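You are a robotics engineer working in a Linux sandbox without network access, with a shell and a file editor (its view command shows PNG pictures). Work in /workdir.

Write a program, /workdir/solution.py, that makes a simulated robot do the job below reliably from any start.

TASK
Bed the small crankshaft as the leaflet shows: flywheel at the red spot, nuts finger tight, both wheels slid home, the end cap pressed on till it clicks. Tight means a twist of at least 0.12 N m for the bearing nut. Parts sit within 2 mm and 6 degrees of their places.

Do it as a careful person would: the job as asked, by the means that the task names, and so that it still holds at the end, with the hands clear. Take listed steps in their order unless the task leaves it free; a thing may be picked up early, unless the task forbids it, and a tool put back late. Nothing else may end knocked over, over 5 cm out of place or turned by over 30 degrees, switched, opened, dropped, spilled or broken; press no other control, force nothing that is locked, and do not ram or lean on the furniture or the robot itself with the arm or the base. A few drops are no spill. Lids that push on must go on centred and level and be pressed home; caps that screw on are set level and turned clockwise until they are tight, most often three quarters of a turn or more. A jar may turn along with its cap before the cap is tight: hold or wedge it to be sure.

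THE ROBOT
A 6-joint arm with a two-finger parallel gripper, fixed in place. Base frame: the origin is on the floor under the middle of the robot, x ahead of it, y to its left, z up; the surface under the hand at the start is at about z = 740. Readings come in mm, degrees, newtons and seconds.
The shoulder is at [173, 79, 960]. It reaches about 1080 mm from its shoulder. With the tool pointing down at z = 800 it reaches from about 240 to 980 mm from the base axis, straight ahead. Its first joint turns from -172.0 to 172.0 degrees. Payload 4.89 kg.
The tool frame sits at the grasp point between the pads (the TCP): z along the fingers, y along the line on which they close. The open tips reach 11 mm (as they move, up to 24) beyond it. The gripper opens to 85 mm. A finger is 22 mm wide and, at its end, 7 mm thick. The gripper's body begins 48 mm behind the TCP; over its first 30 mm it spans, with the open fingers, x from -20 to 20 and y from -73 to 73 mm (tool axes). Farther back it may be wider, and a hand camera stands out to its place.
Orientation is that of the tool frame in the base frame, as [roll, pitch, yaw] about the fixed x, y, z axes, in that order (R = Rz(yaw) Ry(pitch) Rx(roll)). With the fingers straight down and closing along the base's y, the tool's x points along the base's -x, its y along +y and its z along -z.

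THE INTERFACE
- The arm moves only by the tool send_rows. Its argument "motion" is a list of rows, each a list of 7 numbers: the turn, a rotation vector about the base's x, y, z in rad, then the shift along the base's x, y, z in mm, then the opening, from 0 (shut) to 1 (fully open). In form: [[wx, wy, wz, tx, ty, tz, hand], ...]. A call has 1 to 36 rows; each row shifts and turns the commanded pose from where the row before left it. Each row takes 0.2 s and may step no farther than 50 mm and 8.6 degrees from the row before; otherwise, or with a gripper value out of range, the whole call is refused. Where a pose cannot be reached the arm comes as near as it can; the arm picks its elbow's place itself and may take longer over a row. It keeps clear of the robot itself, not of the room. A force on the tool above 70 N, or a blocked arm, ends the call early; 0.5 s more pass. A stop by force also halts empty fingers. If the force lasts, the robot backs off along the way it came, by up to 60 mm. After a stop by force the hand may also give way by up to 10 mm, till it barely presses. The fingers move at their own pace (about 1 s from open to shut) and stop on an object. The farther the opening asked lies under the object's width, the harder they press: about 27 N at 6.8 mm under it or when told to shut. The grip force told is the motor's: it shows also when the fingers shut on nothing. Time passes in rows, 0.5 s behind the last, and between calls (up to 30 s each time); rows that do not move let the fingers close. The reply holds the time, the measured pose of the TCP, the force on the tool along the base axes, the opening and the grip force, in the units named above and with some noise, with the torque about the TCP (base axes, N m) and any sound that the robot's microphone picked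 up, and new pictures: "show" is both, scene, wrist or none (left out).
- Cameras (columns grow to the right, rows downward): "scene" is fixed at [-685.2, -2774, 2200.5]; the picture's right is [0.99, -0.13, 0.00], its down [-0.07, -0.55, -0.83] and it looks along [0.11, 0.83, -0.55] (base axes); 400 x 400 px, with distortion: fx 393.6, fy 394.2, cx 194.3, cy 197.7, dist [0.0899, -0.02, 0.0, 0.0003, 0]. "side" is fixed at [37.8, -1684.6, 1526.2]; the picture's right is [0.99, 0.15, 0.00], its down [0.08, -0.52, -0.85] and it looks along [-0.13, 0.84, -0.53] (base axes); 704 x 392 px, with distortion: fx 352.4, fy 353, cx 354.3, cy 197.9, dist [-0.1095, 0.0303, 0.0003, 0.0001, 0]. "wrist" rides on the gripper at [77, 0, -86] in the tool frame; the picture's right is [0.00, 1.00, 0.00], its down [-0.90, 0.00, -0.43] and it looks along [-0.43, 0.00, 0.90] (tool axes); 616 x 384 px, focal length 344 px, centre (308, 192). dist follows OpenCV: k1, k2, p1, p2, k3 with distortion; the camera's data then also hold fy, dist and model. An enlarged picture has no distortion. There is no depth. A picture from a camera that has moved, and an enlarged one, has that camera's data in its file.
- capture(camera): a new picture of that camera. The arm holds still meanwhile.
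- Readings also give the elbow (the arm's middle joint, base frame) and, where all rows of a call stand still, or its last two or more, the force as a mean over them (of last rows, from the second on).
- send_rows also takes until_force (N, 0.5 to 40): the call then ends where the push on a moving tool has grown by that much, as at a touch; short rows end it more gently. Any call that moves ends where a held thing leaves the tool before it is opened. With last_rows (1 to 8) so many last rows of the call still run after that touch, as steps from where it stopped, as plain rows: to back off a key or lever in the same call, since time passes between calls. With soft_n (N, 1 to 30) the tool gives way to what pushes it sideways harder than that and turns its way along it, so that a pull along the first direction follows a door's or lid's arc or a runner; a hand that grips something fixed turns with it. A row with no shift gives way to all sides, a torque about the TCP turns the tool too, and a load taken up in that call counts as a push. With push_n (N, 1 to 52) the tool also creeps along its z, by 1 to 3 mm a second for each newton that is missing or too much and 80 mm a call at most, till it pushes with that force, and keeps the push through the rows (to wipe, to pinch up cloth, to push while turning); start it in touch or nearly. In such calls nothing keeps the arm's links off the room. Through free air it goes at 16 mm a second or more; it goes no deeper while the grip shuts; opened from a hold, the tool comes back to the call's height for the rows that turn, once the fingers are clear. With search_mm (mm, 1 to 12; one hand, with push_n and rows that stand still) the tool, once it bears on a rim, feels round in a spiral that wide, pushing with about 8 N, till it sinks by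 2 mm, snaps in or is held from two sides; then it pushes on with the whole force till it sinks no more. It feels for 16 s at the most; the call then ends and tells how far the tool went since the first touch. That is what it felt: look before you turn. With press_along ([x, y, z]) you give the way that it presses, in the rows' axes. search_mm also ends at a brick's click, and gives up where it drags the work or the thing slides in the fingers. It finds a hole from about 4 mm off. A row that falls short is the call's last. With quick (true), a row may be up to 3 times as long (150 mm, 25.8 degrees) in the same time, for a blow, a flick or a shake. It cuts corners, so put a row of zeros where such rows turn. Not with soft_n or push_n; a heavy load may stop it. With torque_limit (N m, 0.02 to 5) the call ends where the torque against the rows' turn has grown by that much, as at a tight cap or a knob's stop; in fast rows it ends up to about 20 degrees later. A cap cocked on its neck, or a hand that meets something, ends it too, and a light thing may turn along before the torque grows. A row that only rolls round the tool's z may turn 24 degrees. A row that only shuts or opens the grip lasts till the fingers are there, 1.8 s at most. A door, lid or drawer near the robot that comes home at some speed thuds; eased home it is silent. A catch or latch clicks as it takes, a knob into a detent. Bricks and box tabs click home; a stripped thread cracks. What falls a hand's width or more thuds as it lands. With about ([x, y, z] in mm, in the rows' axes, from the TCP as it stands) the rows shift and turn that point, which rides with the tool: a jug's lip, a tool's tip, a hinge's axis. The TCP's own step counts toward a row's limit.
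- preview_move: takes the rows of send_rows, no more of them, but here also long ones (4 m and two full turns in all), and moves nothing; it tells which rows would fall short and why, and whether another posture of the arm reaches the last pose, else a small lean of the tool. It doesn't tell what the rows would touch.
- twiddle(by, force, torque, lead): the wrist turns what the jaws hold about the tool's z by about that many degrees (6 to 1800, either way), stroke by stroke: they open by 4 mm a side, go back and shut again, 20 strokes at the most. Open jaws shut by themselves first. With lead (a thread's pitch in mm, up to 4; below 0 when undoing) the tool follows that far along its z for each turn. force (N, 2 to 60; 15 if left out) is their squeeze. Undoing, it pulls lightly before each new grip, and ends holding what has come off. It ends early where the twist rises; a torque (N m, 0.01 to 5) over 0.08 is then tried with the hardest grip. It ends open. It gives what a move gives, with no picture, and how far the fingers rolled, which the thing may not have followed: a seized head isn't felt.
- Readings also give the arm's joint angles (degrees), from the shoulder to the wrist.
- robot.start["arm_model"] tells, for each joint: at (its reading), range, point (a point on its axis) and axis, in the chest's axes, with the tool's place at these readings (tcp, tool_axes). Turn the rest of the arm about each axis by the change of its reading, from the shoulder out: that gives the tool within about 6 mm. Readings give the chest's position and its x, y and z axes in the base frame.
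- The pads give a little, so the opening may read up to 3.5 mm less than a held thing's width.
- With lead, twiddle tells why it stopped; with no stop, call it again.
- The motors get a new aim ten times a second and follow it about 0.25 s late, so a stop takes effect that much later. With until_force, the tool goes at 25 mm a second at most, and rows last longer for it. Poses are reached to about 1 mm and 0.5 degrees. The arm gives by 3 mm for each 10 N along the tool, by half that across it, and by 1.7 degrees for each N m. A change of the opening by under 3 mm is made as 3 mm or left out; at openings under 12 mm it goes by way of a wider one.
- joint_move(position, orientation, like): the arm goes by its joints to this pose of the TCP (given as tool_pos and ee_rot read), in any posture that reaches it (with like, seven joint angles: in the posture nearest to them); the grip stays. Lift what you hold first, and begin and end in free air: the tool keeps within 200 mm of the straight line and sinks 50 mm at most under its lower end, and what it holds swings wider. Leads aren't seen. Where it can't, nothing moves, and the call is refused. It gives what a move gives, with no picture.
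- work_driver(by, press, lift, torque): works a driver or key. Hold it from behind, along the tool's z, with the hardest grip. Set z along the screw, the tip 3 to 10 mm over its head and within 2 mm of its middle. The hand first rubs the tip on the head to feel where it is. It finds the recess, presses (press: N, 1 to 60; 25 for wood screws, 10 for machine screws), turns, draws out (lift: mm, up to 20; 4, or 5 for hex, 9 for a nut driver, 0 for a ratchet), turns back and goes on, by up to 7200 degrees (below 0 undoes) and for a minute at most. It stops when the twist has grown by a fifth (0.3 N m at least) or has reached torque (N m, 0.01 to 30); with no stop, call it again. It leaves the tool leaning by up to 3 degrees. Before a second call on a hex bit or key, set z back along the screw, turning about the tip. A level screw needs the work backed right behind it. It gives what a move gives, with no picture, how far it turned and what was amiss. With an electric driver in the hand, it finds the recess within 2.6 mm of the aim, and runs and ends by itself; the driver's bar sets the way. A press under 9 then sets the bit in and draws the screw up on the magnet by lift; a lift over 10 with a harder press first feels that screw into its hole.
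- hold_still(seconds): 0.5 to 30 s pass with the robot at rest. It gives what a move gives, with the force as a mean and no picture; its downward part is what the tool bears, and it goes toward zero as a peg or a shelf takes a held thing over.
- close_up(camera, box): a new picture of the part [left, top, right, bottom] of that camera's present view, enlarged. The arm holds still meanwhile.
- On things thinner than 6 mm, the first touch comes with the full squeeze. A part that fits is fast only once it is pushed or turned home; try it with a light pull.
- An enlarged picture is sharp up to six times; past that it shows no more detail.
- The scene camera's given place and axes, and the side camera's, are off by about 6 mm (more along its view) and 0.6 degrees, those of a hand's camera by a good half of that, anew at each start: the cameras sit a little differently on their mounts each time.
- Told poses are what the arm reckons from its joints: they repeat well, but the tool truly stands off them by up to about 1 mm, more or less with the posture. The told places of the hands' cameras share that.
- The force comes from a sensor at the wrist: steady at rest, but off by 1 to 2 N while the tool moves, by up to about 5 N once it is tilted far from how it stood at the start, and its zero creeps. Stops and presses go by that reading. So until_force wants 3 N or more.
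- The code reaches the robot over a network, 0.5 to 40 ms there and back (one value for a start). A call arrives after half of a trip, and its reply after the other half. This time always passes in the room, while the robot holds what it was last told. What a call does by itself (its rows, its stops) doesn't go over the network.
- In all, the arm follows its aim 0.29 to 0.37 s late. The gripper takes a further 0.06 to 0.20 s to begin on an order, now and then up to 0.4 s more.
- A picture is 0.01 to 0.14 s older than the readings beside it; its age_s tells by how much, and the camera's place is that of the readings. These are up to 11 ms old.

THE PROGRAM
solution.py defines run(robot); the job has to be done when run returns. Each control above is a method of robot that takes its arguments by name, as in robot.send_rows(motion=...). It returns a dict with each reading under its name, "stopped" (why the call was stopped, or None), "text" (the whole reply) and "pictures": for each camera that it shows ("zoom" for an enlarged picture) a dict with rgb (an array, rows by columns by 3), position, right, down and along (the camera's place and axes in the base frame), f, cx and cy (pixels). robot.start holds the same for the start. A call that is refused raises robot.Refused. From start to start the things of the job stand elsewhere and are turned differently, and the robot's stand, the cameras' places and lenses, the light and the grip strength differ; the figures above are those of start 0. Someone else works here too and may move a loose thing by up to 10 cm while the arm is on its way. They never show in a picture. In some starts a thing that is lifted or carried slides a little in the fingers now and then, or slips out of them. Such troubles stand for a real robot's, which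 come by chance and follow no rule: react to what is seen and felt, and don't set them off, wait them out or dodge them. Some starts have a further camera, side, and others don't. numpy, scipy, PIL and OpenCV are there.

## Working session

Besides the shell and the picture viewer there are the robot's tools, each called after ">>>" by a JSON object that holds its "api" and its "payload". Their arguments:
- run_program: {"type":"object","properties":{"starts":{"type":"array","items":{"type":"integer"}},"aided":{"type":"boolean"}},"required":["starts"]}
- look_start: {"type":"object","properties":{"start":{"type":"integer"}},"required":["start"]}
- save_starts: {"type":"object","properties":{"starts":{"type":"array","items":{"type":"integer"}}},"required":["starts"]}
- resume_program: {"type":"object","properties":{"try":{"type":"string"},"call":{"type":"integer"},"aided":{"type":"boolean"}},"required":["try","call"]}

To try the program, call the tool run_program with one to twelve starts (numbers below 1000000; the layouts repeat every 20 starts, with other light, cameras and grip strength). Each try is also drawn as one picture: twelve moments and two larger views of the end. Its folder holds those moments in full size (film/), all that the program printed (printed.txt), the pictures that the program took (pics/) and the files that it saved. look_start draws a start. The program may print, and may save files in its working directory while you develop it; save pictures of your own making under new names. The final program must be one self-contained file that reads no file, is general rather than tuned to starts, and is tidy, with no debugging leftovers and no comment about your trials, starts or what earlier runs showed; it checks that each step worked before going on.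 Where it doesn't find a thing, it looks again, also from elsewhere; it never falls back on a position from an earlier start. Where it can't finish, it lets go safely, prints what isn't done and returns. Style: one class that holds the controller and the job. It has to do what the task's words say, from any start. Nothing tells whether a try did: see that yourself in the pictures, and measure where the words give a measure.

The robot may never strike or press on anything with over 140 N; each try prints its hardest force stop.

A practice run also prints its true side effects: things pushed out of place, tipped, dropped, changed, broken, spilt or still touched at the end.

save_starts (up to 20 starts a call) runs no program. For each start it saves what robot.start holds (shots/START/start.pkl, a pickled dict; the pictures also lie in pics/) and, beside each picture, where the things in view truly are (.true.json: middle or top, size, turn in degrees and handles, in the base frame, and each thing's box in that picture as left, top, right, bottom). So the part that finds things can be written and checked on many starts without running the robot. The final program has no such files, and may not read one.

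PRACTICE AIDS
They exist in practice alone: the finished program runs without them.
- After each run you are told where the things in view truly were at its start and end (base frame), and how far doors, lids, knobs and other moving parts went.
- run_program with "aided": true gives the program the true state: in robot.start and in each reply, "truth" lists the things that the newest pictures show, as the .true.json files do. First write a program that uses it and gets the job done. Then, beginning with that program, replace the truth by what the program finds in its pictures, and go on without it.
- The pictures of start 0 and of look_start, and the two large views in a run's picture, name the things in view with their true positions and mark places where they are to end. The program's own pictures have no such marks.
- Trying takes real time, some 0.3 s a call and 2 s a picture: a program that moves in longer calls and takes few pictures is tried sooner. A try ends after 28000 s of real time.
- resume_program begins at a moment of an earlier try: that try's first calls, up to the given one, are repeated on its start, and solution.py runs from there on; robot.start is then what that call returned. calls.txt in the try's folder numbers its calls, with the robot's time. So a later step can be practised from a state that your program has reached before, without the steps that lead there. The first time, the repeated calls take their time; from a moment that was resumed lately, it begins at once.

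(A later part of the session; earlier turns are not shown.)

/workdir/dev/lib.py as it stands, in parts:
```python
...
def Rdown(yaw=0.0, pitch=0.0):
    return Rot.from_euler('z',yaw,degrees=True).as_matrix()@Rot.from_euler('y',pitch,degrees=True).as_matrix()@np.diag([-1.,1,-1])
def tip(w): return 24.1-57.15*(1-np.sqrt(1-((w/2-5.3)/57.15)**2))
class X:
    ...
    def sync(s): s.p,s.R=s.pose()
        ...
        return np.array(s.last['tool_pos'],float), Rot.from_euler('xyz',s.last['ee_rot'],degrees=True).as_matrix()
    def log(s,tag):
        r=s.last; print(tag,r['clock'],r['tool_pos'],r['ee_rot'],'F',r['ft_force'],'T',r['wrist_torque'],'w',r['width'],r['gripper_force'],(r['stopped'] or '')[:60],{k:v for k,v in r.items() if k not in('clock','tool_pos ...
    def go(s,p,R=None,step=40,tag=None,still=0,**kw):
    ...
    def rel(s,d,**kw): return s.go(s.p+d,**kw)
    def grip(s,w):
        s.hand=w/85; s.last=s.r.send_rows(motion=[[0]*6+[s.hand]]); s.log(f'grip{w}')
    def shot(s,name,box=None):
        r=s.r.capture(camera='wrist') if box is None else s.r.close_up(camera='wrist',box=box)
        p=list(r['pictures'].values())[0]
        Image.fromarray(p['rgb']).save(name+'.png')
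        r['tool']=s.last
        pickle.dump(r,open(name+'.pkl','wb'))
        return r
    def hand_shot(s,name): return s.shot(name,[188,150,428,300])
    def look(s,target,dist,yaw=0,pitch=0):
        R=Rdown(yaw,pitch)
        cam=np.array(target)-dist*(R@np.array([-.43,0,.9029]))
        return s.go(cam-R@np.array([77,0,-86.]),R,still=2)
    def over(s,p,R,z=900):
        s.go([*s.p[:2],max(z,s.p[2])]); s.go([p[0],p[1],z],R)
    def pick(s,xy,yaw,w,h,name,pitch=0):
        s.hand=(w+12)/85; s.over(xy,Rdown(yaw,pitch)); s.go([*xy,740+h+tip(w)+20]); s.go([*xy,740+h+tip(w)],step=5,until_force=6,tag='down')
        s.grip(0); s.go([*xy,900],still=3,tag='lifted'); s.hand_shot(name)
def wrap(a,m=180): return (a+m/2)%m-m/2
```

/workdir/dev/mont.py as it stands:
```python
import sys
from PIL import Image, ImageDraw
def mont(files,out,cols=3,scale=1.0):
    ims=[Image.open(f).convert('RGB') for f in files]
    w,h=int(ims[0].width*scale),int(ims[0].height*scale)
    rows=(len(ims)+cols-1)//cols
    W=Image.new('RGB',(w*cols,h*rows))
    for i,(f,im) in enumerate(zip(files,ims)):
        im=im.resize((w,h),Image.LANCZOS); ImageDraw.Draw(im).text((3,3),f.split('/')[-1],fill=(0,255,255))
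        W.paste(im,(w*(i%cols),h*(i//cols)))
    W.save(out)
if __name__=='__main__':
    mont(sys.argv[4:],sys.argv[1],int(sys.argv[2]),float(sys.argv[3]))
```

View /workdir/dev/a.png

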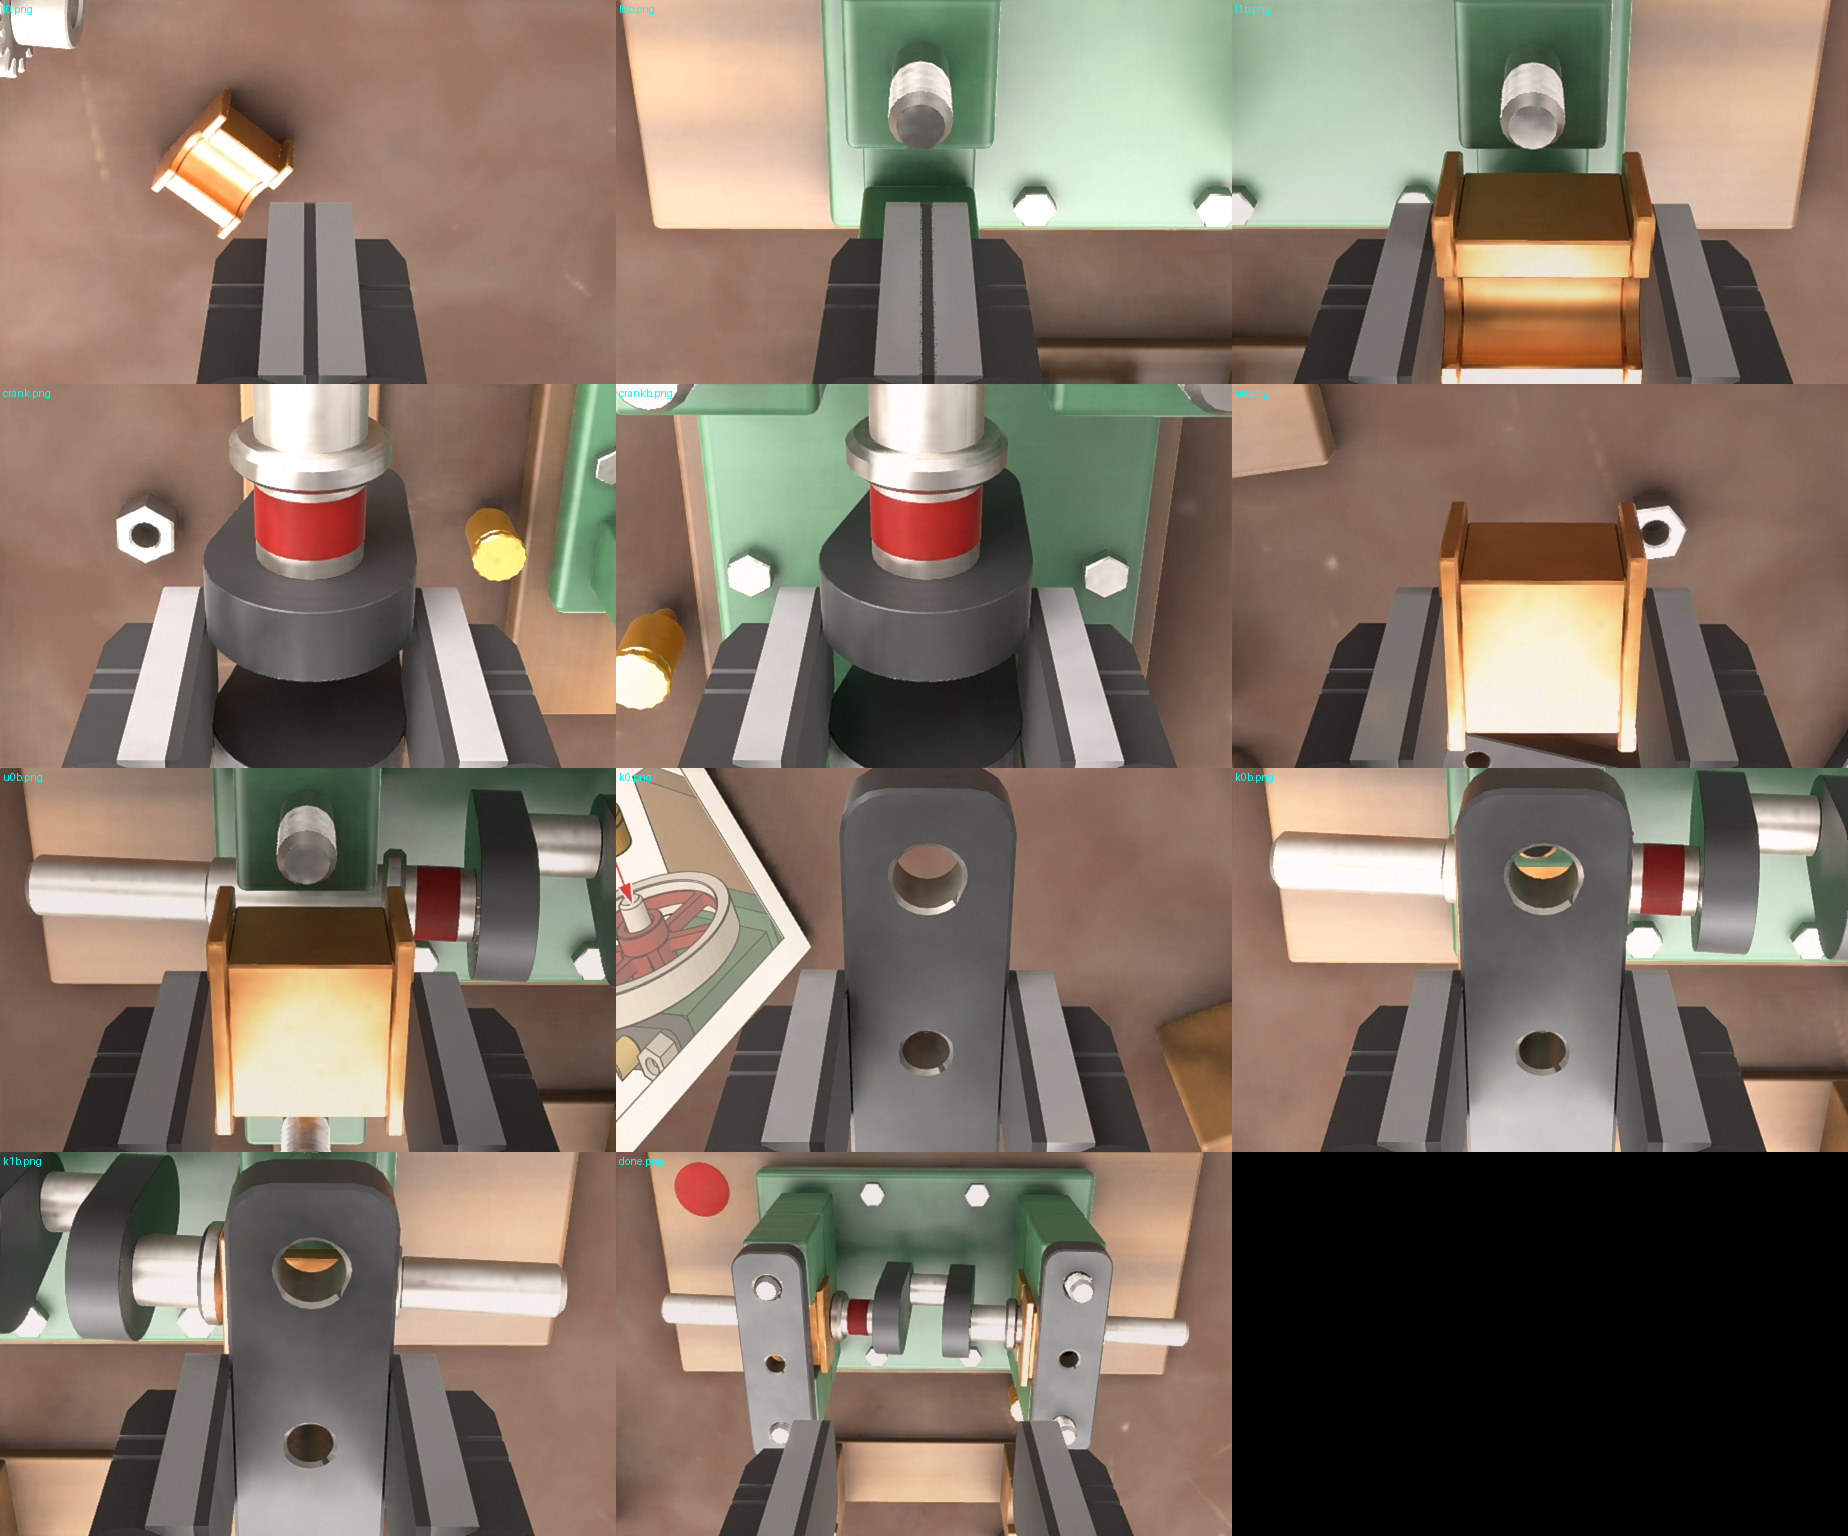

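```bash
cd /workdir; cat dev/lib.py > solution.py; cat >> solution.py <<'E'
def run(robot):
    x=X(robot); B=np.array([660,-140.])
    def find(name,xy):
        x.hand=.6; x.over(np.array(xy)-[30,0],Rdown(0),890)
        for k in range(2):
            T=[t for t in robot.capture(camera='wrist')['truth'] if t['name']==name and t['centre'][2]<760]
            t=min(T,key=lambda t:np.linalg.norm(np.array(t['centre'][:2])-xy)); print(t)
            x.over(t['centre'][:2],Rdown(0),850)
        return np.array(t['centre'][:2]),t['yaw']
    def bearing(xy,yaw,sy,h,zb,name):
        xy,yaw=find('half bearing',xy)
        x.pick(xy,wrap(yaw+90),28,h,name)
        t=B+[0,sy*50]; x.over(t,Rdown(0)); x.go([*t,740+97+h+tip(28)],still=2)
        x.go([*t,740+zb-3+h+tip(28)],step=3,until_force=10,tag='seat'); print('bottom',x.p[2]-740-h-tip(28))
        x.grip(36); x.go([*t,900])
    bearing([791,252],-85,-1,3,57,'l0')
    bearing([850,232],-126,1,3,57,'l1')
    x.pick([780,-140],90,28,36,'crank')
    x.over(B,Rdown(90),920); x.go([*B,740+36+tip(28)+45],still=2,tag='above')
    x.go([*B,740+36+tip(28)+26],step=2,until_force=6,tag='seat'); print('axis',x.p[2]-740-36-tip(28)+45)
    x.grip(40); x.go([*B,900])
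    bearing([698,44],-99,-1,11,75,'u0')
    bearing([559,148],-72,1,11,75,'u1')
    for xy,yaw,sy,n in (([844,26],65,-1,'k0'),([873,129],-28,1,'k1')):
        x.pick(xy,wrap(yaw),22,2,n)
        t=B+[0,sy*50]; x.over(t,Rdown(0)); x.go([*t,740+116+2+tip(22)],still=2)
        x.go([*t,740+89+2+tip(22)],step=2,until_force=10,tag='seat'); print('bottom',x.p[2]-740-2-tip(22))
        x.grip(34); x.go([*t,900])
    x.look([*B,830],250); print(x.shot('done',[154,96,462,288])['truth'])
    x.pick([752,71],wrap(150+90,60),17,2,'n0')
    t=B+[-27,-50]; x.over(t,Rdown(0)); x.go([*t,740+116+2+tip(17)],still=2,tag='above'); x.hand_shot('n0b')
    x.go([*t,740+100+2+tip(17)],step=2,until_force=5,tag='seat'); print('bottom',x.p[2]-740-2-tip(17))
    x.hand_shot('n0c')
    for k in range(3):
        x.last=robot.twiddle(by=720,force=15,torque=0.2,lead=1.25); print(x.last['text']); x.sync()
        x.hand_shot(f'n0d{k}')
E
```

```text
(no output)
```

>>> {"api": "run_program", "payload": {"starts": [1], "aided": true}}

```text
start 1: the program ran to its end; ended at 346 s after 144 calls; force stops 0; side effects: none; picture: runs/010_start1/film.png
truly, at the start (base frame, mm): small crankshaft middle [780.0, -143.0, 774.0], turned 180.0 degrees; half bearing middle [698.0, 44.0, 749.0], turned -99.0 degrees; bearing keep middle [844.0, 26.0, 745.0], turned 65.0 degrees; wick oiler middle [726.0, -90.0, 754.0], turned -21.0 degrees; half bearing middle [791.0, 252.0, 749.0], turned -85.0 degrees; half bearing middle [559.0, 148.0, 749.0], turned -72.0 degrees; bearing keep middle [873.0, 129.0, 745.0], turned -28.0 degrees; wick oiler middle [552.0, 23.0, 754.0], turned 114.0 degrees; flywheel middle [665.0, -364.0, 801.0], turned 90.0 degrees; road pinion middle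 [790.0, 185.0, 784.0], turned -90.0 degrees; bearing nut middle [752.0, 71.0, 745.0], turned 150.0 degrees; bearing nut middle [830.0, -88.0, 745.0], turned 86.0 degrees; bearing nut middle [853.0, -151.0, 745.0], turned 52.0 degrees; bearing nut middle [758.0, -319.0, 745.0], turned -62.0 degrees; end cap middle [795.0, -352.0, 784.0], turned 90.0 degrees
truly, at the end (base frame, mm): small crankshaft middle [659.0, -143.0, 805.0], turned 180.0 degrees; half bearing middle [660.0, -90.0, 806.0], turned -90.0 degrees; half bearing middle [660.0, -190.0, 824.0], turned -90.0 degrees; bearing keep middle [660.0, -190.0, 838.0], turned 0.0 degrees; half bearing middle [660.0, -190.0, 806.0], turned -90.0 degrees; half bearing middle [660.0, -90.0, 824.0], turned -90.0 degrees; bearing keep middle [660.0, -90.0, 838.0], turned 0.0 degrees; flywheel middle [665.0, -364.0, 801.0], turned 90.0 degrees; bearing nut middle [633.0, -190.0, 849.0], turned 149.0 degrees; bearing nut middle [758.0, -319.0, 745.0], turned -62.0 degrees; end cap middle [795.0, -352.0, 784.0], turned 90.0 degrees; leaflet middle [999.0, -140.0, 873.0], turned -90.0 degrees
0.0, 751.0]}, {'name': 'end cap', 'centre': [795.0, -352.0, 784.0], 'size': [22.0, 22.0, 20.0], 'yaw': 90.0, 'tilt': 91, 'foot_top_z': [773.0, 795.0]}, {'name': 'leaflet', 'centre': [999.0, -140.0, 873.0], 'size': [420.0, 193.0, 265.0], 'yaw': -90.0, 'tilt': 0, 'foot_top_z': [740.0, 1005.0]}]
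down 181.4 [751.9, 70.9, 765.8] [179.9, 0.0, -179.9] F [0.0, 0.2, 0.8] T [-0.06, -0.01, -0.01] w 28.8 0.0  {}
grip0 182.9 [751.9, 70.9, 765.8] [179.9, 0.0, -179.9] F [0.1, 0.1, 0.5] T [-0.04, 0.0, 0.0] w 16.8 30.9  {'mean force': [0.21, 0.15, 0.75]}
lifted 185.0 [751.7, 70.3, 899.2] [179.9, 0.0, -179.9] F [0.4, -0.1, -0.3] T [0.02, 0.05, -0.02] w 16.8 31.2  {'mean force': [-0.1, 0.03, 0.08]}
above 190.6 [632.3, -189.9, 881.3] [179.9, 0.0, -179.9] F [0.0, 0.3, 0.5] T [-0.06, 0.0, 0.02] w 16.8 30.5  {'mean force': [0.38, 0.15, 0.35]}
seat 192.1 [633.0, -190.0, 876.5] [179.9, 0.0, -179.9] F [0.3, 0.2, 1.1] T [-0.05, -0.01, 0.01] w 16.8 30.8 stopped in row 5: the force on the tool changed by as much a {'stopped in row 5': "the force on the tool changed by as much as was asked; the commanded pose now lies on the row's line, as far along as the tool got"}
bottom 110.48965913175772
clock: 234.5
tool_pos: [633.0, -189.8, 874.4]
ee_rot: [179.5, 0.1, 0.1]
ft_force: [0.2, 0.3, 0.2]
mean force: [0.27, 0.32, 0.16]
wrist_torque: [-0.04, 0.01, 0.01]
width: 26.4
gripper_force: 0.1
joint angles: [-31.0, 24.0, 0.0, 102.4, 126.5, 90.5, 148.9]
elbow: [211.9, -82.9, 1348.0]
chest position: [0.1, -0.1, 960.1]
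chest axes: [[1.0, 0.0, 0.0], [0.0, 1.0, 0.0], [0.0, 0.0, 1.0]]
fingers rolled: 720.0
strokes: 5
clock: 285.9
tool_pos: [633.0, -189.9, 872.7]
ee_rot: [-179.7, 0.4, 0.5]
ft_force: [0.2, 0.2, -0.3]
mean force: [0.29, 0.31, -0.16]
wrist_torque: [-0.05, 0.02, 0.0]
width: 26.4
gripper_force: 0.0
joint angles: [-31.2, 24.3, 0.0, 102.0, 125.8, 89.9, 148.3]
elbow: [212.9, -83.9, 1347.0]
chest position: [0.1, -0.1, 960.1]
chest axes: [[1.0, 0.0, 0.0], [0.0, 1.0, 0.0], [0.0, 0.0, 1.0]]
fingers rolled: 720.0
strokes: 5
clock: 345.8
tool_pos: [633.5, -189.4, 870.9]
ee_rot: [-179.2, -0.4, 60.4]
ft_force: [-0.2, 0.3, -0.3]
mean force: [-0.1, 0.21, -0.21]
wrist_torque: [-0.05, -0.05, -0.01]
width: 26.4
gripper_force: 0.0
joint angles: [-31.3, 24.5, 0.0, 101.9, 125.6, 89.7, 88.3]
elbow: [213.9, -85.0, 1347.0]
chest position: [0.1, -0.1, 960.1]
chest axes: [[1.0, 0.0, 0.0], [0.0, 1.0, 0.0], [0.0, 0.0, 1.0]]
fingers rolled: 662.0
strokes: 6
stopped: the twist at the wrist rose to the torque asked for
```

```bash
cd /workdir; d=$(ls -d runs/* | tail -1); grep -E "^(seat|bottom|axis|\{|\[)" $d/printed.txt | cut -c1-170; tail -n 55 $d/printed.txt | grep -vE "^(elbow|chest|joint)" | cut -c1-400; tail -n 14 $d/calls.txt; python3 dev/mont.py dev/a.png 3 1 $d/{done,n0b,n0c,n0d0,n0d1,n0d2}.png
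```

```text
{'name': 'half bearing', 'centre': [791.0, 252.0, 749.0], 'size': [28.0, 33.0, 18.0], 'yaw': -85.0, 'tilt': 0, 'foot_top_z': [740.0, 758.0]}
{'name': 'half bearing', 'centre': [791.0, 252.0, 749.0], 'size': [28.0, 33.0, 18.0], 'yaw': -85.0, 'tilt': 0, 'foot_top_z': [740.0, 758.0]}
seat 25.1 [660.4, -190.0, 822.9] [-180.0, 0.1, 179.9] F [-0.8, 1.5, 6.8] T [-0.03, 0.12, 0.0] w 28.1 30.7  {}
bottom 54.0
{'name': 'half bearing', 'centre': [850.0, 232.0, 749.0], 'size': [28.0, 33.0, 18.0], 'yaw': -126.0, 'tilt': 0, 'foot_top_z': [740.0, 758.0]}
{'name': 'half bearing', 'centre': [850.0, 232.0, 749.0], 'size': [28.0, 33.0, 18.0], 'yaw': -126.0, 'tilt': 0, 'foot_top_z': [740.0, 758.0]}
seat 54.1 [659.8, -89.6, 822.8] [180.0, 0.1, 180.0] F [0.4, -0.1, 0.5] T [-0.05, 0.0, 0.0] w 28.1 31.2 stopped in row 15: the force on the tool changed by as much  {'stop
bottom 56.3660863608053
seat 73.6 [660.4, -140.3, 830.9] [179.9, 0.0, -90.1] F [0.0, 0.4, -2.1] T [-0.1, 0.01, 0.0] w 27.6 31.2 stopped in row 10: the force on the tool changed by as much  {'sto
axis 76.46608636080532
{'name': 'half bearing', 'centre': [698.0, 44.0, 749.0], 'size': [28.0, 33.0, 18.0], 'yaw': -99.0, 'tilt': 180, 'foot_top_z': [740.0, 758.0]}
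{'name': 'half bearing', 'centre': [698.0, 44.0, 749.0], 'size': [28.0, 33.0, 18.0], 'yaw': -99.0, 'tilt': 180, 'foot_top_z': [740.0, 758.0]}
seat 99.5 [660.7, -190.3, 849.8] [-179.8, -0.2, 180.0] F [-1.3, 0.9, 7.3] T [0.02, 0.04, 0.0] w 28.1 30.1  {}
bottom 72.0
{'name': 'half bearing', 'centre': [559.0, 148.0, 749.0], 'size': [28.0, 33.0, 18.0], 'yaw': -72.0, 'tilt': 180, 'foot_top_z': [740.0, 758.0]}
{'name': 'half bearing', 'centre': [559.0, 148.0, 749.0], 'size': [28.0, 33.0, 18.0], 'yaw': -72.0, 'tilt': 180, 'foot_top_z': [740.0, 758.0]}
seat 126.5 [660.2, -90.2, 849.7] [-179.6, -0.2, -179.8] F [-1.5, 0.8, 7.4] T [0.01, 0.06, 0.01] w 28.1 30.5  {}
bottom 72.0
seat 148.1 [660.0, -190.1, 858.8] [-179.7, 0.0, -179.8] F [-1.4, 1.0, 7.3] T [0.05, 0.26, -0.05] w 22.1 31.1  {}
bottom 88.99999999999997
seat 171.2 [660.4, -90.0, 859.3] [-179.8, -0.1, -179.9] F [-0.3, 0.0, 1.3] T [0.01, -0.05, -0.01] w 22.1 30.4 stopped in row 14: the force on the tool changed by as much 
bottom 93.48496241098573
[{'name': 'small crankshaft', 'centre': [659.0, -143.0, 805.0], 'size': [47.0, 28.0, 202.0], 'yaw': 180.0, 'tilt': 90, 'foot_top_z': [780.0, 831.0]}, {'name': 'half beari
seat 192.1 [633.0, -190.0, 876.5] [179.9, 0.0, -179.9] F [0.3, 0.2, 1.1] T [-0.05, -0.01, 0.01] w 16.8 30.8 stopped in row 5: the force on the tool changed by as much a {
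bottom 110.48965913175772
grip0 160.4 [873.4, 129.1, 766.2] [-179.7, 0.1, 152.1] F [0.4, 0.2, 0.5] T [-0.07, -0.01, 0.01] w 22.1 31.1  {'mean force': [0.21, 0.17, 0.58]}
lifted 162.5 [873.5, 129.3, 899.9] [-179.7, 0.1, 152.1] F [0.1, -0.1, -1.1] T [0.0, 0.01, -0.01] w 22.1 30.6  {'mean force': [-0.15, 0.02, -0.81]}
seat 171.2 [660.4, -90.0, 859.3] [-179.8, -0.1, -179.9] F [-0.3, 0.0, 1.3] T [0.01, -0.05, -0.01] w 22.1 30.4 stopped in row 14: the force on the tool changed by as much  {'stopped in row 14': "the force on the tool changed by as much as was asked; the commanded pose now lies on the row's line, as far along as the tool got"}
bottom 93.48496241098573
grip34 172.5 [660.4, -90.0, 859.3] [-179.8, -0.1, -179.9] F [0.2, -0.2, 0.4] T [0.02, 0.01, 0.0] w 33.6 0.1  {'mean force': [0.18, 0.03, 0.62]}
[{'name': 'small crankshaft', 'centre': [659.0, -143.0, 805.0], 'size': [47.0, 28.0, 202.0], 'yaw': 180.0, 'tilt': 90, 'foot_top_z': [780.0, 831.0]}, {'name': 'half bearing', 'centre': [660.0, -90.0, 806.0], 'size': [28.0, 33.0, 18.0], 'yaw': -90.0, 'tilt': 0, 'foot_top_z': [797.0, 815.0]}, {'name': 'half bearing', 'centre': [660.0, -190.0, 824.0], 'size': [28.0, 33.0, 18.0], 'yaw': -90.0, 'tilt':
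down 181.4 [751.9, 70.9, 765.8] [179.9, 0.0, -179.9] F [0.0, 0.2, 0.8] T [-0.06, -0.01, -0.01] w 28.8 0.0  {}
grip0 182.9 [751.9, 70.9, 765.8] [179.9, 0.0, -179.9] F [0.1, 0.1, 0.5] T [-0.04, 0.0, 0.0] w 16.8 30.9  {'mean force': [0.21, 0.15, 0.75]}
lifted 185.0 [751.7, 70.3, 899.2] [179.9, 0.0, -179.9] F [0.4, -0.1, -0.3] T [0.02, 0.05, -0.02] w 16.8 31.2  {'mean force': [-0.1, 0.03, 0.08]}
above 190.6 [632.3, -189.9, 881.3] [179.9, 0.0, -179.9] F [0.0, 0.3, 0.5] T [-0.06, 0.0, 0.02] w 16.8 30.5  {'mean force': [0.38, 0.15, 0.35]}
seat 192.1 [633.0, -190.0, 876.5] [179.9, 0.0, -179.9] F [0.3, 0.2, 1.1] T [-0.05, -0.01, 0.01] w 16.8 30.8 stopped in row 5: the force on the tool changed by as much a {'stopped in row 5': "the force on the tool changed by as much as was asked; the commanded pose now lies on the row's line, as far along as the tool got"}
bottom 110.48965913175772
clock: 234.5
tool_pos: [633.0, -189.8, 874.4]
ee_rot: [179.5, 0.1, 0.1]
ft_force: [0.2, 0.3, 0.2]
mean force: [0.27, 0.32, 0.16]
wrist_torque: [-0.04, 0.01, 0.01]
width: 26.4
gripper_force: 0.1
fingers rolled: 720.0
strokes: 5
clock: 285.9
tool_pos: [633.0, -189.9, 872.7]
ee_rot: [-179.7, 0.4, 0.5]
ft_force: [0.2, 0.2, -0.3]
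mean force: [0.29, 0.31, -0.16]
wrist_torque: [-0.05, 0.02, 0.0]
width: 26.4
gripper_force: 0.0
fingers rolled: 720.0
strokes: 5
clock: 345.8
tool_pos: [633.5, -189.4, 870.9]
ee_rot: [-179.2, -0.4, 60.4]
ft_force: [-0.2, 0.3, -0.3]
mean force: [-0.1, 0.21, -0.21]
wrist_torque: [-0.05, -0.05, -0.01]
width: 26.4
gripper_force: 0.0
fingers rolled: 662.0
strokes: 6
stopped: the twist at the wrist rose to the torque asked for
131 185.0 s send_rows
132 185.0 s close_up
133 186.1 s send_rows
134 189.3 s send_rows
135 190.6 s send_rows
136 190.6 s close_up
137 192.1 s send_rows
138 192.1 s close_up
139 234.5 s twiddle
140 234.5 s close_up
141 285.9 s twiddle
142 286.0 s close_up
143 345.8 s twiddle
144 345.8 s close_up
```

View /workdir/dev/a.png

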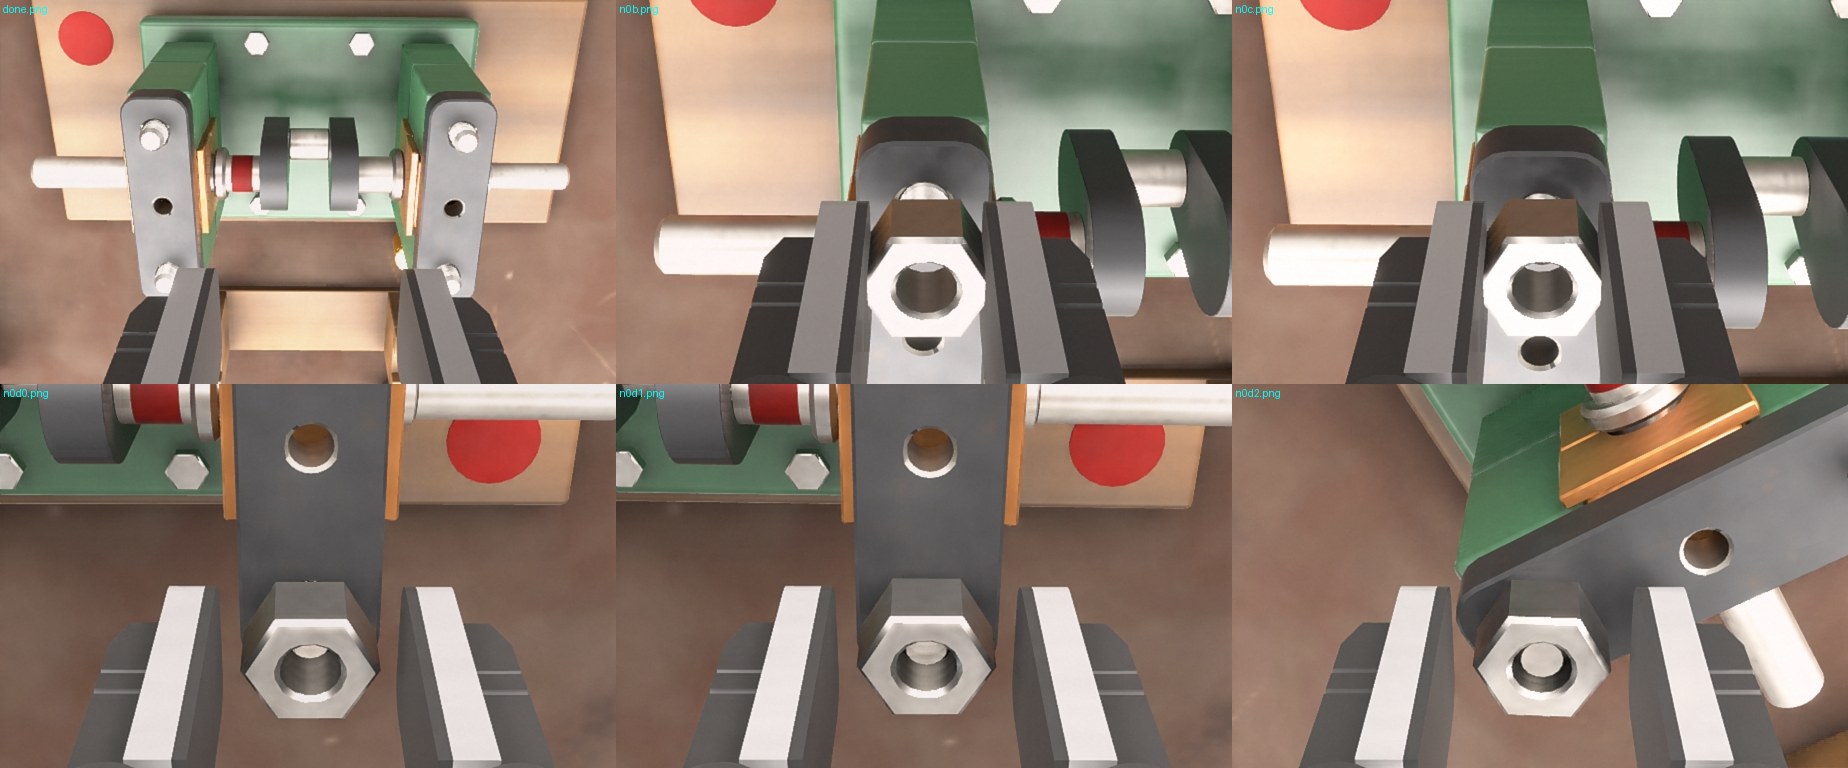

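```bash
cd /workdir; cat dev/lib.py > solution.py; cat >> solution.py <<'E'
import time
def run(robot):
    if 'tool_pos' not in robot.start: robot.start.update(robot.hold_still(seconds=.5))
    x=X(robot); B=np.array([660,-140.])
    for xy,yaw,o in (([830,-88],86,[27,-50]),([853,-151],52,[-27,50]),([758,-319],-62,[27,50])):
        x.over(x.p,x.R); x.go(x.p,Rdown(0))
        x.pick(xy,wrap(yaw+90,60),17,2,'n0')
        t=B+o; x.over(t,Rdown(0)); x.go([*t,740+116+2+tip(17)],still=2,tag='above')
        x.go([*t,740+100+2+tip(17)],step=2,until_force=5,tag='seat'); print('bottom',x.p[2]-740-2-tip(17))
        for k in range(3):
            t0=time.time()
            x.last=robot.twiddle(by=1800,force=15,torque=0.25,lead=1.25); x.log('tw'); x.sync(); x.hand=x.last['width']/85; print(time.time()-t0)
            if x.last['stopped']: break
    x.over(x.p,x.R); x.go(x.p,Rdown(0))
    for xy,yaw,sy in (([552,23],0,-1),([726,-90],0,1)):
        x.pick(xy,yaw,15,13,f'o{sy}')
        t=B+[0,50*sy]; x.over(t,Rdown(0)); x.go([*t,740+107+13+tip(15)],still=2,tag='above'); x.hand_shot(f'o{sy}b')
        x.go([*t,740+90+13+tip(15)],step=2,until_force=8,tag='seat'); print('bottom',x.p[2]-740-13-tip(15))
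        x.go([*t,x.p[2]-5],step=2,tag='press',still=2); print('bottom',x.last['tool_pos'][2]-740-13-tip(15))
        x.go([*t,x.p[2]+5],step=2,tag='back')
        x.grip(26); x.go([*t,900]); print([t for t in x.hand_shot(f'o{sy}c')['truth'] if t['name'] in('wick oiler','bearing nut')])
E
```

```text
(no output)
```

>>> {"api": "resume_program", "payload": {"try": "runs/010_start1", "call": 143, "aided": true}}

```text
start 1: the program ran to its end; ended at 779 s after 86 calls; force stops 0; side effects: none; picture: runs/011_start1/film.png
truly, at the start (base frame, mm): small crankshaft middle [780.0, -143.0, 774.0], turned 180.0 degrees; half bearing middle [698.0, 44.0, 749.0], turned -99.0 degrees; bearing keep middle [844.0, 26.0, 745.0], turned 65.0 degrees; wick oiler middle [726.0, -90.0, 754.0], turned -21.0 degrees; half bearing middle [791.0, 252.0, 749.0], turned -85.0 degrees; half bearing middle [559.0, 148.0, 749.0], turned -72.0 degrees; bearing keep middle [873.0, 129.0, 745.0], turned -28.0 degrees; wick oiler middle [552.0, 23.0, 754.0], turned 114.0 degrees; flywheel middle [665.0, -364.0, 801.0], turned 90.0 degrees; road pinion middle [790.0, 185.0, 784.0], turned -90.0 degrees; bearing nut middle [752.0, 71.0, 745.0], turned 150.0 degrees; bearing nut middle [830.0, -88.0, 745.0], turned 86.0 degrees; bearing nut middle [853.0, -151.0, 745.0], turned 52.0 degrees; bearing nut middle [758.0, -319.0, 745.0], turned -62.0 degrees; end cap middle [795.0, -352.0, 784.0], turned 90.0 degrees
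truly, at the end (base frame, mm): small crankshaft middle [659.0, -143.0, 805.0], turned 180.0 degrees; half bearing middle [660.0, -90.0, 806.0], turned -90.0 degrees; half bearing middle [660.0, -190.0, 824.0], turned -90.0 degrees; bearing keep middle [660.0, -190.0, 838.0], turned 0.0 degrees; wick oiler middle [660.0, -90.0, 848.0], turned -21.0 degrees; half bearing middle [660.0, -190.0, 806.0], turned -90.0 degrees; half bearing middle [660.0, -90.0, 824.0], turned -90.0 degrees; bearing keep middle [660.0, -90.0, 838.0], turned 0.0 degrees; wick oiler middle [660.0, -190.0, 848.0], turned 114.0 degrees; flywheel middle [665.0, -364.0, 801.0], turned 90.0 degrees; bearing nut middle [633.0, -190.0, 848.0], turned 149.0 degrees; bearing nut middle [687.0, -190.0, 848.0], turned 76.0 degrees; bearing nut middle [633.0, -90.0, 848.0], turned 24.0 degrees; bearing nut middle [758.0, -319.0, 745.0], turned -62.0 degrees; end cap middle [795.0, -352.0, 784.0], turned 90.0 degrees; leaflet middle [999.0, -140.0, 873.0], turned -90.0 degrees
6.0, 'tilt': 0, 'foot_top_z': [843.0, 854.0]}, {'name': 'bearing nut', 'centre': [633.0, -90.0, 848.0], 'size': [17.0, 20.0, 11.0], 'yaw': 24.0, 'tilt': 0, 'foot_top_z': [843.0, 854.0]}, {'name': 'bearing nut', 'centre': [758.0, -319.0, 745.0], 'size': [17.0, 20.0, 11.0], 'yaw': -62.0, 'tilt': 0, 'foot_top_z': [740.0, 751.0]}]
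down 764.1 [725.8, -89.8, 776.9] [-179.8, 0.1, 180.0] F [0.3, -0.4, -0.4] T [0.04, 0.02, 0.0] w 25.6 0.1  {}
grip0 765.6 [725.8, -89.8, 776.9] [-179.9, -0.3, 180.0] F [0.4, -0.3, -0.3] T [0.03, 0.04, 0.0] w 15.1 30.6  {'mean force': [0.47, -0.26, -0.25]}
lifted 767.7 [725.8, -89.8, 899.8] [-179.9, -0.3, 180.0] F [0.2, -0.7, -1.4] T [0.09, 0.0, 0.0] w 15.1 31.3  {'mean force': [-0.01, -0.35, -1.13]}
above 771.1 [659.5, -90.5, 884.2] [-179.9, -0.3, 180.0] F [0.3, -0.2, -0.5] T [0.03, 0.01, 0.02] w 15.1 30.6  {'mean force': [0.41, -0.35, -0.67]}
seat 773.9 [659.9, -90.2, 870.7] [-179.9, -0.3, 180.0] F [0.8, -0.3, 0.4] T [0.02, 0.0, 0.01] w 15.1 31.1 stopped in row 9: the force on the tool changed by as much a {'stopped in row 9': "the force on the tool changed by as much as was asked; the commanded pose now lies on the row's line, as far along as the tool got"}
bottom 93.64236040598425
press 775.6 [659.9, -90.3, 870.7] [-179.9, -0.2, 180.0] F [-2.1, 0.5, 11.4] T [0.05, 0.07, 0.03] w 15.1 30.3  {'mean force': [-2.23, 0.51, 11.24]}
bottom 93.64236040598425
back 776.9 [660.0, -90.2, 870.7] [-179.9, -0.3, 180.0] F [0.5, -0.4, 0.2] T [0.03, 0.01, 0.02] w 15.1 30.4  {}
grip26 778.2 [660.0, -90.2, 870.7] [-179.9, -0.3, 180.0] F [0.2, -0.2, -0.5] T [0.0, 0.01, 0.02] w 25.6 0.0  {'mean force': [0.3, -0.13, -0.23]}
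[{'name': 'wick oiler', 'centre': [660.0, -90.0, 848.0], 'size': [16.0, 16.0, 28.0], 'yaw': -21.0, 'tilt': 0, 'foot_top_z': [834.0, 862.0]}, {'name': 'wick oiler', 'centre': [660.0, -190.0, 848.0], 'size': [16.0, 16.0, 28.0], 'yaw': 114.0, 'tilt': 0, 'foot_top_z': [834.0, 862.0]}, {'name': 'bearing nut', 'centre': [633.0, -190.0, 848.0], 'size': [17.0, 20.0, 11.0], 'yaw': 149.0, 'tilt': 0, 'foot_top_z': [843.0, 854.0]}, {'name': 'bearing nut', 'centre': [687.0, -190.0, 848.0], 'size': [17.0, 20.0, 11.0], 'yaw': 76.0, 'tilt': 0, 'foot_top_z': [843.0, 854.0]}, {'name': 'bearing nut', 'centre': [633.0, -90.0, 848.0], 'size': [17.0, 20.0, 11.0], 'yaw': 24.0, 'tilt': 0, 'foot_top_z': [843.0, 854.0]}, {'name': 'bearing nut', 'centre': [758.0, -319.0, 745.0], 'size': [17.0, 20.0, 11.0], 'yaw': -62.0, 'tilt': 0, 'foot_top_z': [740.0, 751.0]}]
```

```bash
cd /workdir; d=$(ls -d runs/* | tail -1); echo $d; grep -vE "^(down|grip0|lifted|above)" $d/printed.txt | cut -c1-260 | head -22;  tail -n 3 $d/calls.txt; python3 dev/mont.py dev/a.png 3 1 $d/o*.png
```

```text
runs/011_start1
seat 367.4 [686.6, -190.1, 876.9] [179.9, 0.2, -179.8] F [0.7, 3.0, 0.2] T [-0.01, -0.04, -0.01] w 16.8 30.3 stopped in row 5: the force on the tool changed by as much a {'stopped in row 5': "the force on the tool changed by as much as was asked; the commanded
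bottom 110.8896591317577
tw 432.2 [687.5, -190.1, 874.1] [180.0, 0.6, 0.5] F [-0.3, 0.0, -0.3] T [-0.01, -0.04, 0.0] w 26.4 0.0  {'mean force': [-0.1, 0.1, -0.14], 'fingers rolled': 1080.0, 'strokes': 7}
45.828359603881836
tw 494.9 [686.5, -190.1, 871.3] [-179.3, 0.2, 0.8] F [0.6, 0.0, -0.3] T [-0.02, 0.06, -0.01] w 26.4 0.1  {'mean force': [0.57, 0.07, -0.27], 'fingers rolled': 900.0, 'strokes': 6}
41.36977195739746
tw 529.3 [687.3, -190.2, 870.8] [-180.0, -0.7, 165.4] F [0.5, 0.3, -0.3] T [-0.05, 0.05, 0.0] w 26.4 0.0 the twist at the wrist rose to the torque asked for {'mean force': [0.4, 0.11, -0.05], 'fingers rolled': 181.0, 'strokes': 4}
28.741918325424194
seat 548.8 [632.7, -89.8, 876.3] [179.9, -0.1, -180.0] F [0.2, -0.1, 0.5] T [-0.06, -0.01, 0.01] w 16.8 31.2 stopped in row 5: the force on the tool changed by as much a {'stopped in row 5': "the force on the tool changed by as much as was asked; the commanded
bottom 110.28965913175767
tw 613.5 [632.8, -89.8, 873.4] [179.6, 0.1, 9.8] F [0.5, 0.1, -0.2] T [-0.04, 0.03, 0.0] w 26.4 0.1  {'mean force': [0.64, 0.0, -0.37], 'fingers rolled': 1070.0, 'strokes': 7}
41.356529235839844
tw 675.9 [633.3, -90.1, 870.8] [-179.8, 0.6, 9.9] F [0.3, -0.1, -0.7] T [0.0, 0.03, 0.02] w 26.4 0.0  {'mean force': [0.49, -0.14, -0.8], 'fingers rolled': 900.0, 'strokes': 6}
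38.7431640625
tw 709.9 [633.2, -89.9, 870.2] [-179.6, -0.1, 173.3] F [0.2, -0.3, -0.5] T [0.03, -0.01, 0.01] w 26.4 0.1 the twist at the wrist rose to the torque asked for {'mean force': [0.11, -0.2, -0.6], 'fingers rolled': 181.0, 'strokes': 4}
23.14318561553955
seat 732.4 [689.0, -87.7, 865.2] [179.1, -0.1, -179.5] F [0.5, 0.9, 1.3] T [0.04, 0.03, 0.01] w 27.1 17.3  {}
bottom 100.00000000000006
tw 734.6 [688.4, -80.5, 869.9] [178.9, -0.2, -179.4] F [1.6, 2.4, -2.4] T [0.12, 0.03, 0.01] w 0.0 23.0 the jaws are shut, and hold nothing {'mean force': [0.92, 6.31, 2.17], 'fingers rolled': 0.0, 'strokes': 0}
1.2836153507232666
seat 753.8 [660.2, -190.7, 871.6] [179.7, 0.3, 179.5] F [0.7, -0.3, 0.1] T [0.05, 0.05, 0.02] w 15.1 30.1 stopped in row 9: the force on the tool changed by as much a {'stopped in row 9': "the force on the tool changed by as much as was asked; the commanded po
bottom 94.54236040598423
227 778.2 s send_rows
228 779.1 s send_rows
229 779.1 s close_up
```

View /workdir/dev/a.png

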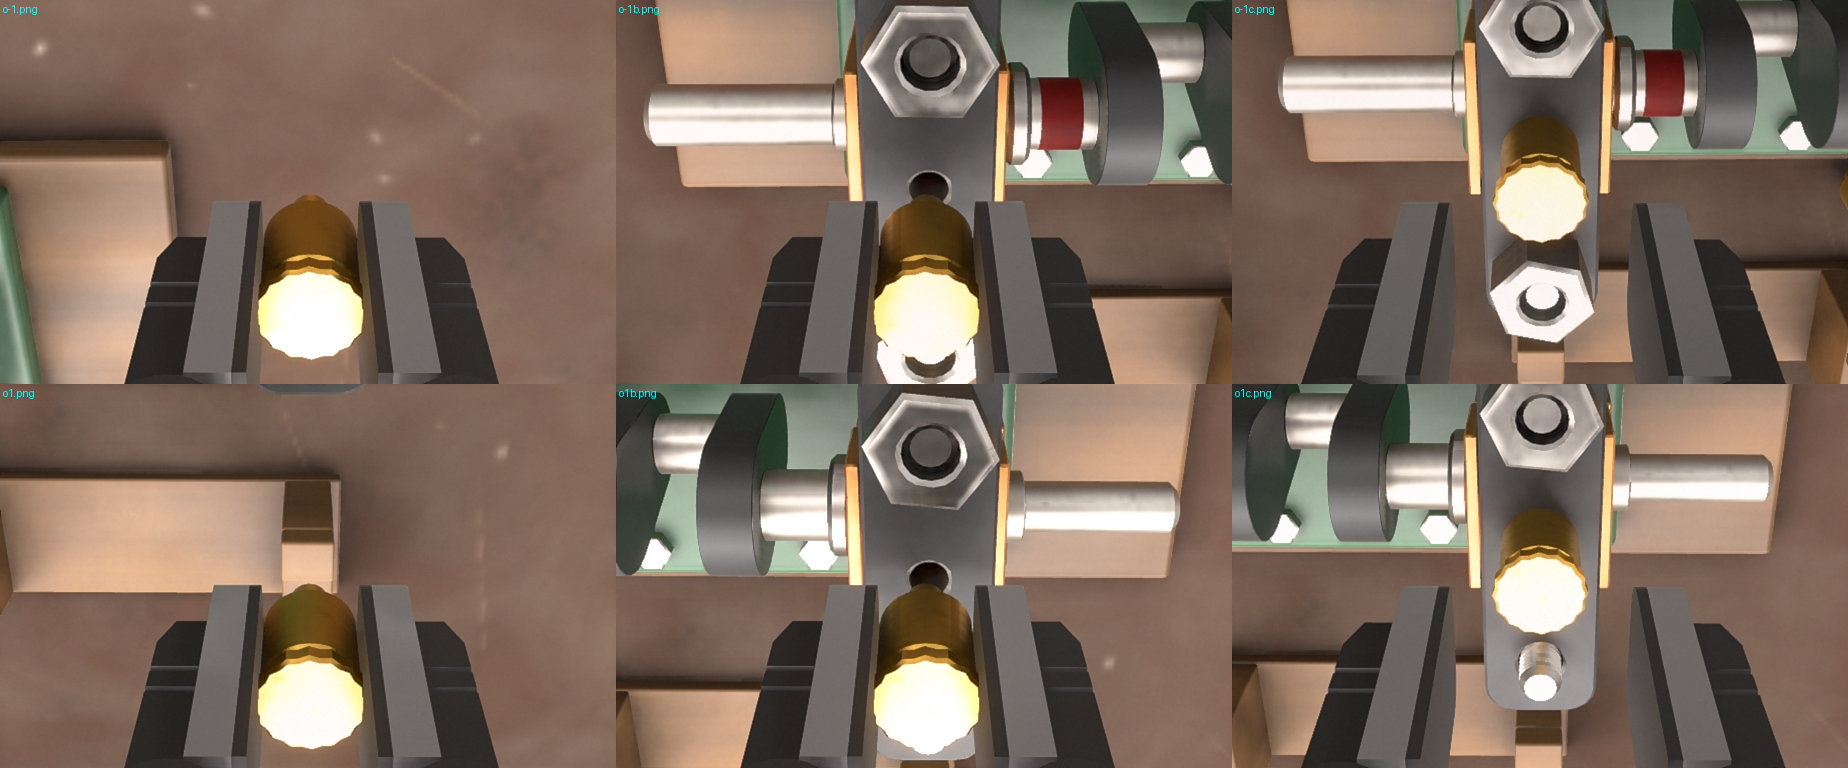

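```bash
cd /workdir; grep -E "^(down|grip0|None)" runs/011_start1/printed.txt | sed -n 5,8p | cut -c1-170; sed -i 's/def log(s,tag):/def log(s,tag):\n        s.last={k:v for k,v in s.last.items() if not k.startswith("stopped in")}/' dev/lib.py; cat dev/lib.py > solution.py; cat >> solution.py <<'E'
def run(robot):
    x=X(robot); B=np.array([660,-140.])
    def T(n,names): print([(t['name'],t['centre'],t['tilt']) for t in x.shot(n,[154,120,462,312])['truth'] if t['name'] in names])
    x.hand=28/85; x.over([665,-364],Rdown(0),920); z=831+tip(16)
    x.go([665,-364,z+25]); x.go([665,-364,z],step=5,until_force=6,tag='down'); x.grip(0); T('f0',['flywheel'])
    x.rel([0,-30,0],step=3,tag='off',still=2); T('f1',['flywheel'])
    x.over([660,-262],Rdown(0),940); x.go([660,-262,z+14],still=2,tag='front'); T('f2',['flywheel'])
    for k in range(4): x.rel([0,8.5,0],step=2,until_force=10,tag='on')
    T('f3',['flywheel'])
    x.grip(24); x.rel([0,0,60]); T('f4',['flywheel'])
    # push home
    x.hand=16/85; R=Rdown(90,-15); zt=R[:,2]
    pt=lambda y,z,d:np.array([660,y,z])-zt*(tip(16)-d)
    x.over(pt(-270,815,5),R,940); x.go(pt(-270,815,5),still=2); T('f5',['flywheel'])
    x.go(pt(-238,815,5),step=2,until_force=12,tag='push'); print(x.p+zt*(tip(16)-5)); T('f6',['flywheel','small crankshaft'])
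    x.rel([0,-25,0])
    # cap
    x.hand=34/85; pt=lambda X,y,z:np.array([X,y,z])-zt*(tip(22)-7)
    x.over(pt(795,-355,784),R,940); x.go(pt(795,-355,810)); x.go(pt(795,-355,784),step=5,until_force=6,tag='down'); x.grip(0); T('c0',['end cap'])
    x.rel([0,-25,0],step=3,tag='off',still=2); T('c1',['end cap'])
    x.over(pt(660,-262,815),R,940); x.go(pt(660,-262,815),still=2,tag='front'); T('c2',['end cap'])
    for k in range(12):
        x.rel([0,2,0],step=2,still=2,tag='on')
    T('c3',['end cap','flywheel','small crankshaft'])
    x.rel([0,-3,0]); x.grip(34); x.rel([0,-10,0]); x.rel([0,0,100]); 
    # pinion
    R=Rdown(-90,0); zt=R[:,2]; x.hand=32/85; pt=lambda X,y,z:np.array([X,y,z])-zt*(tip(20)-7)
    x.over(x.p,Rdown(0),940); x.over(pt(790,198,784),R,940); x.go(pt(790,198,810)); x.go(pt(790,198,784),step=5,until_force=6,tag='down'); x.grip(0); T('p0',['road pinion'])
    x.rel([0,30,0],step=3,tag='off',still=2); T('p1',['road pinion'])
    x.over(pt(660,-12,815),R,940); x.go(pt(660,-12,815),still=2,tag='front'); T('p2',['road pinion'])
    for k in range(4): x.rel([0,-10,0],step=2,until_force=10,tag='on')
    T('p3',['road pinion'])
    x.grip(32); x.rel([0,0,100]); x.look([*B,815],300); T('z',['road pinion','end cap','flywheel','small crankshaft'])
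E
```

```text
down 718.3 [755.9, -320.7, 791.1] [-179.4, 0.0, -152.2] F [-4.4, -0.2, 6.4] T [-0.04, -0.06, -0.08] w 33.6 0.1 stopped in row 1: the force on the tool changed by as much 
grip0 724.0 [755.9, -320.9, 791.6] [-179.8, 0.0, -151.9] F [-5.7, -2.3, 5.1] T [-0.05, -0.03, -0.09] w 27.6 17.9  {'mean force': [-5.6, -2.24, 5.0]}
down 743.5 [552.2, 22.4, 777.9] [179.7, 0.3, 179.5] F [0.3, -0.2, -0.3] T [0.01, 0.02, 0.0] w 26.8 0.1  {}
grip0 744.7 [552.2, 22.4, 777.9] [179.7, 0.3, 179.5] F [0.2, 0.0, -0.3] T [-0.03, 0.02, 0.0] w 15.1 30.9  {'mean force': [0.34, -0.14, -0.33]}
```

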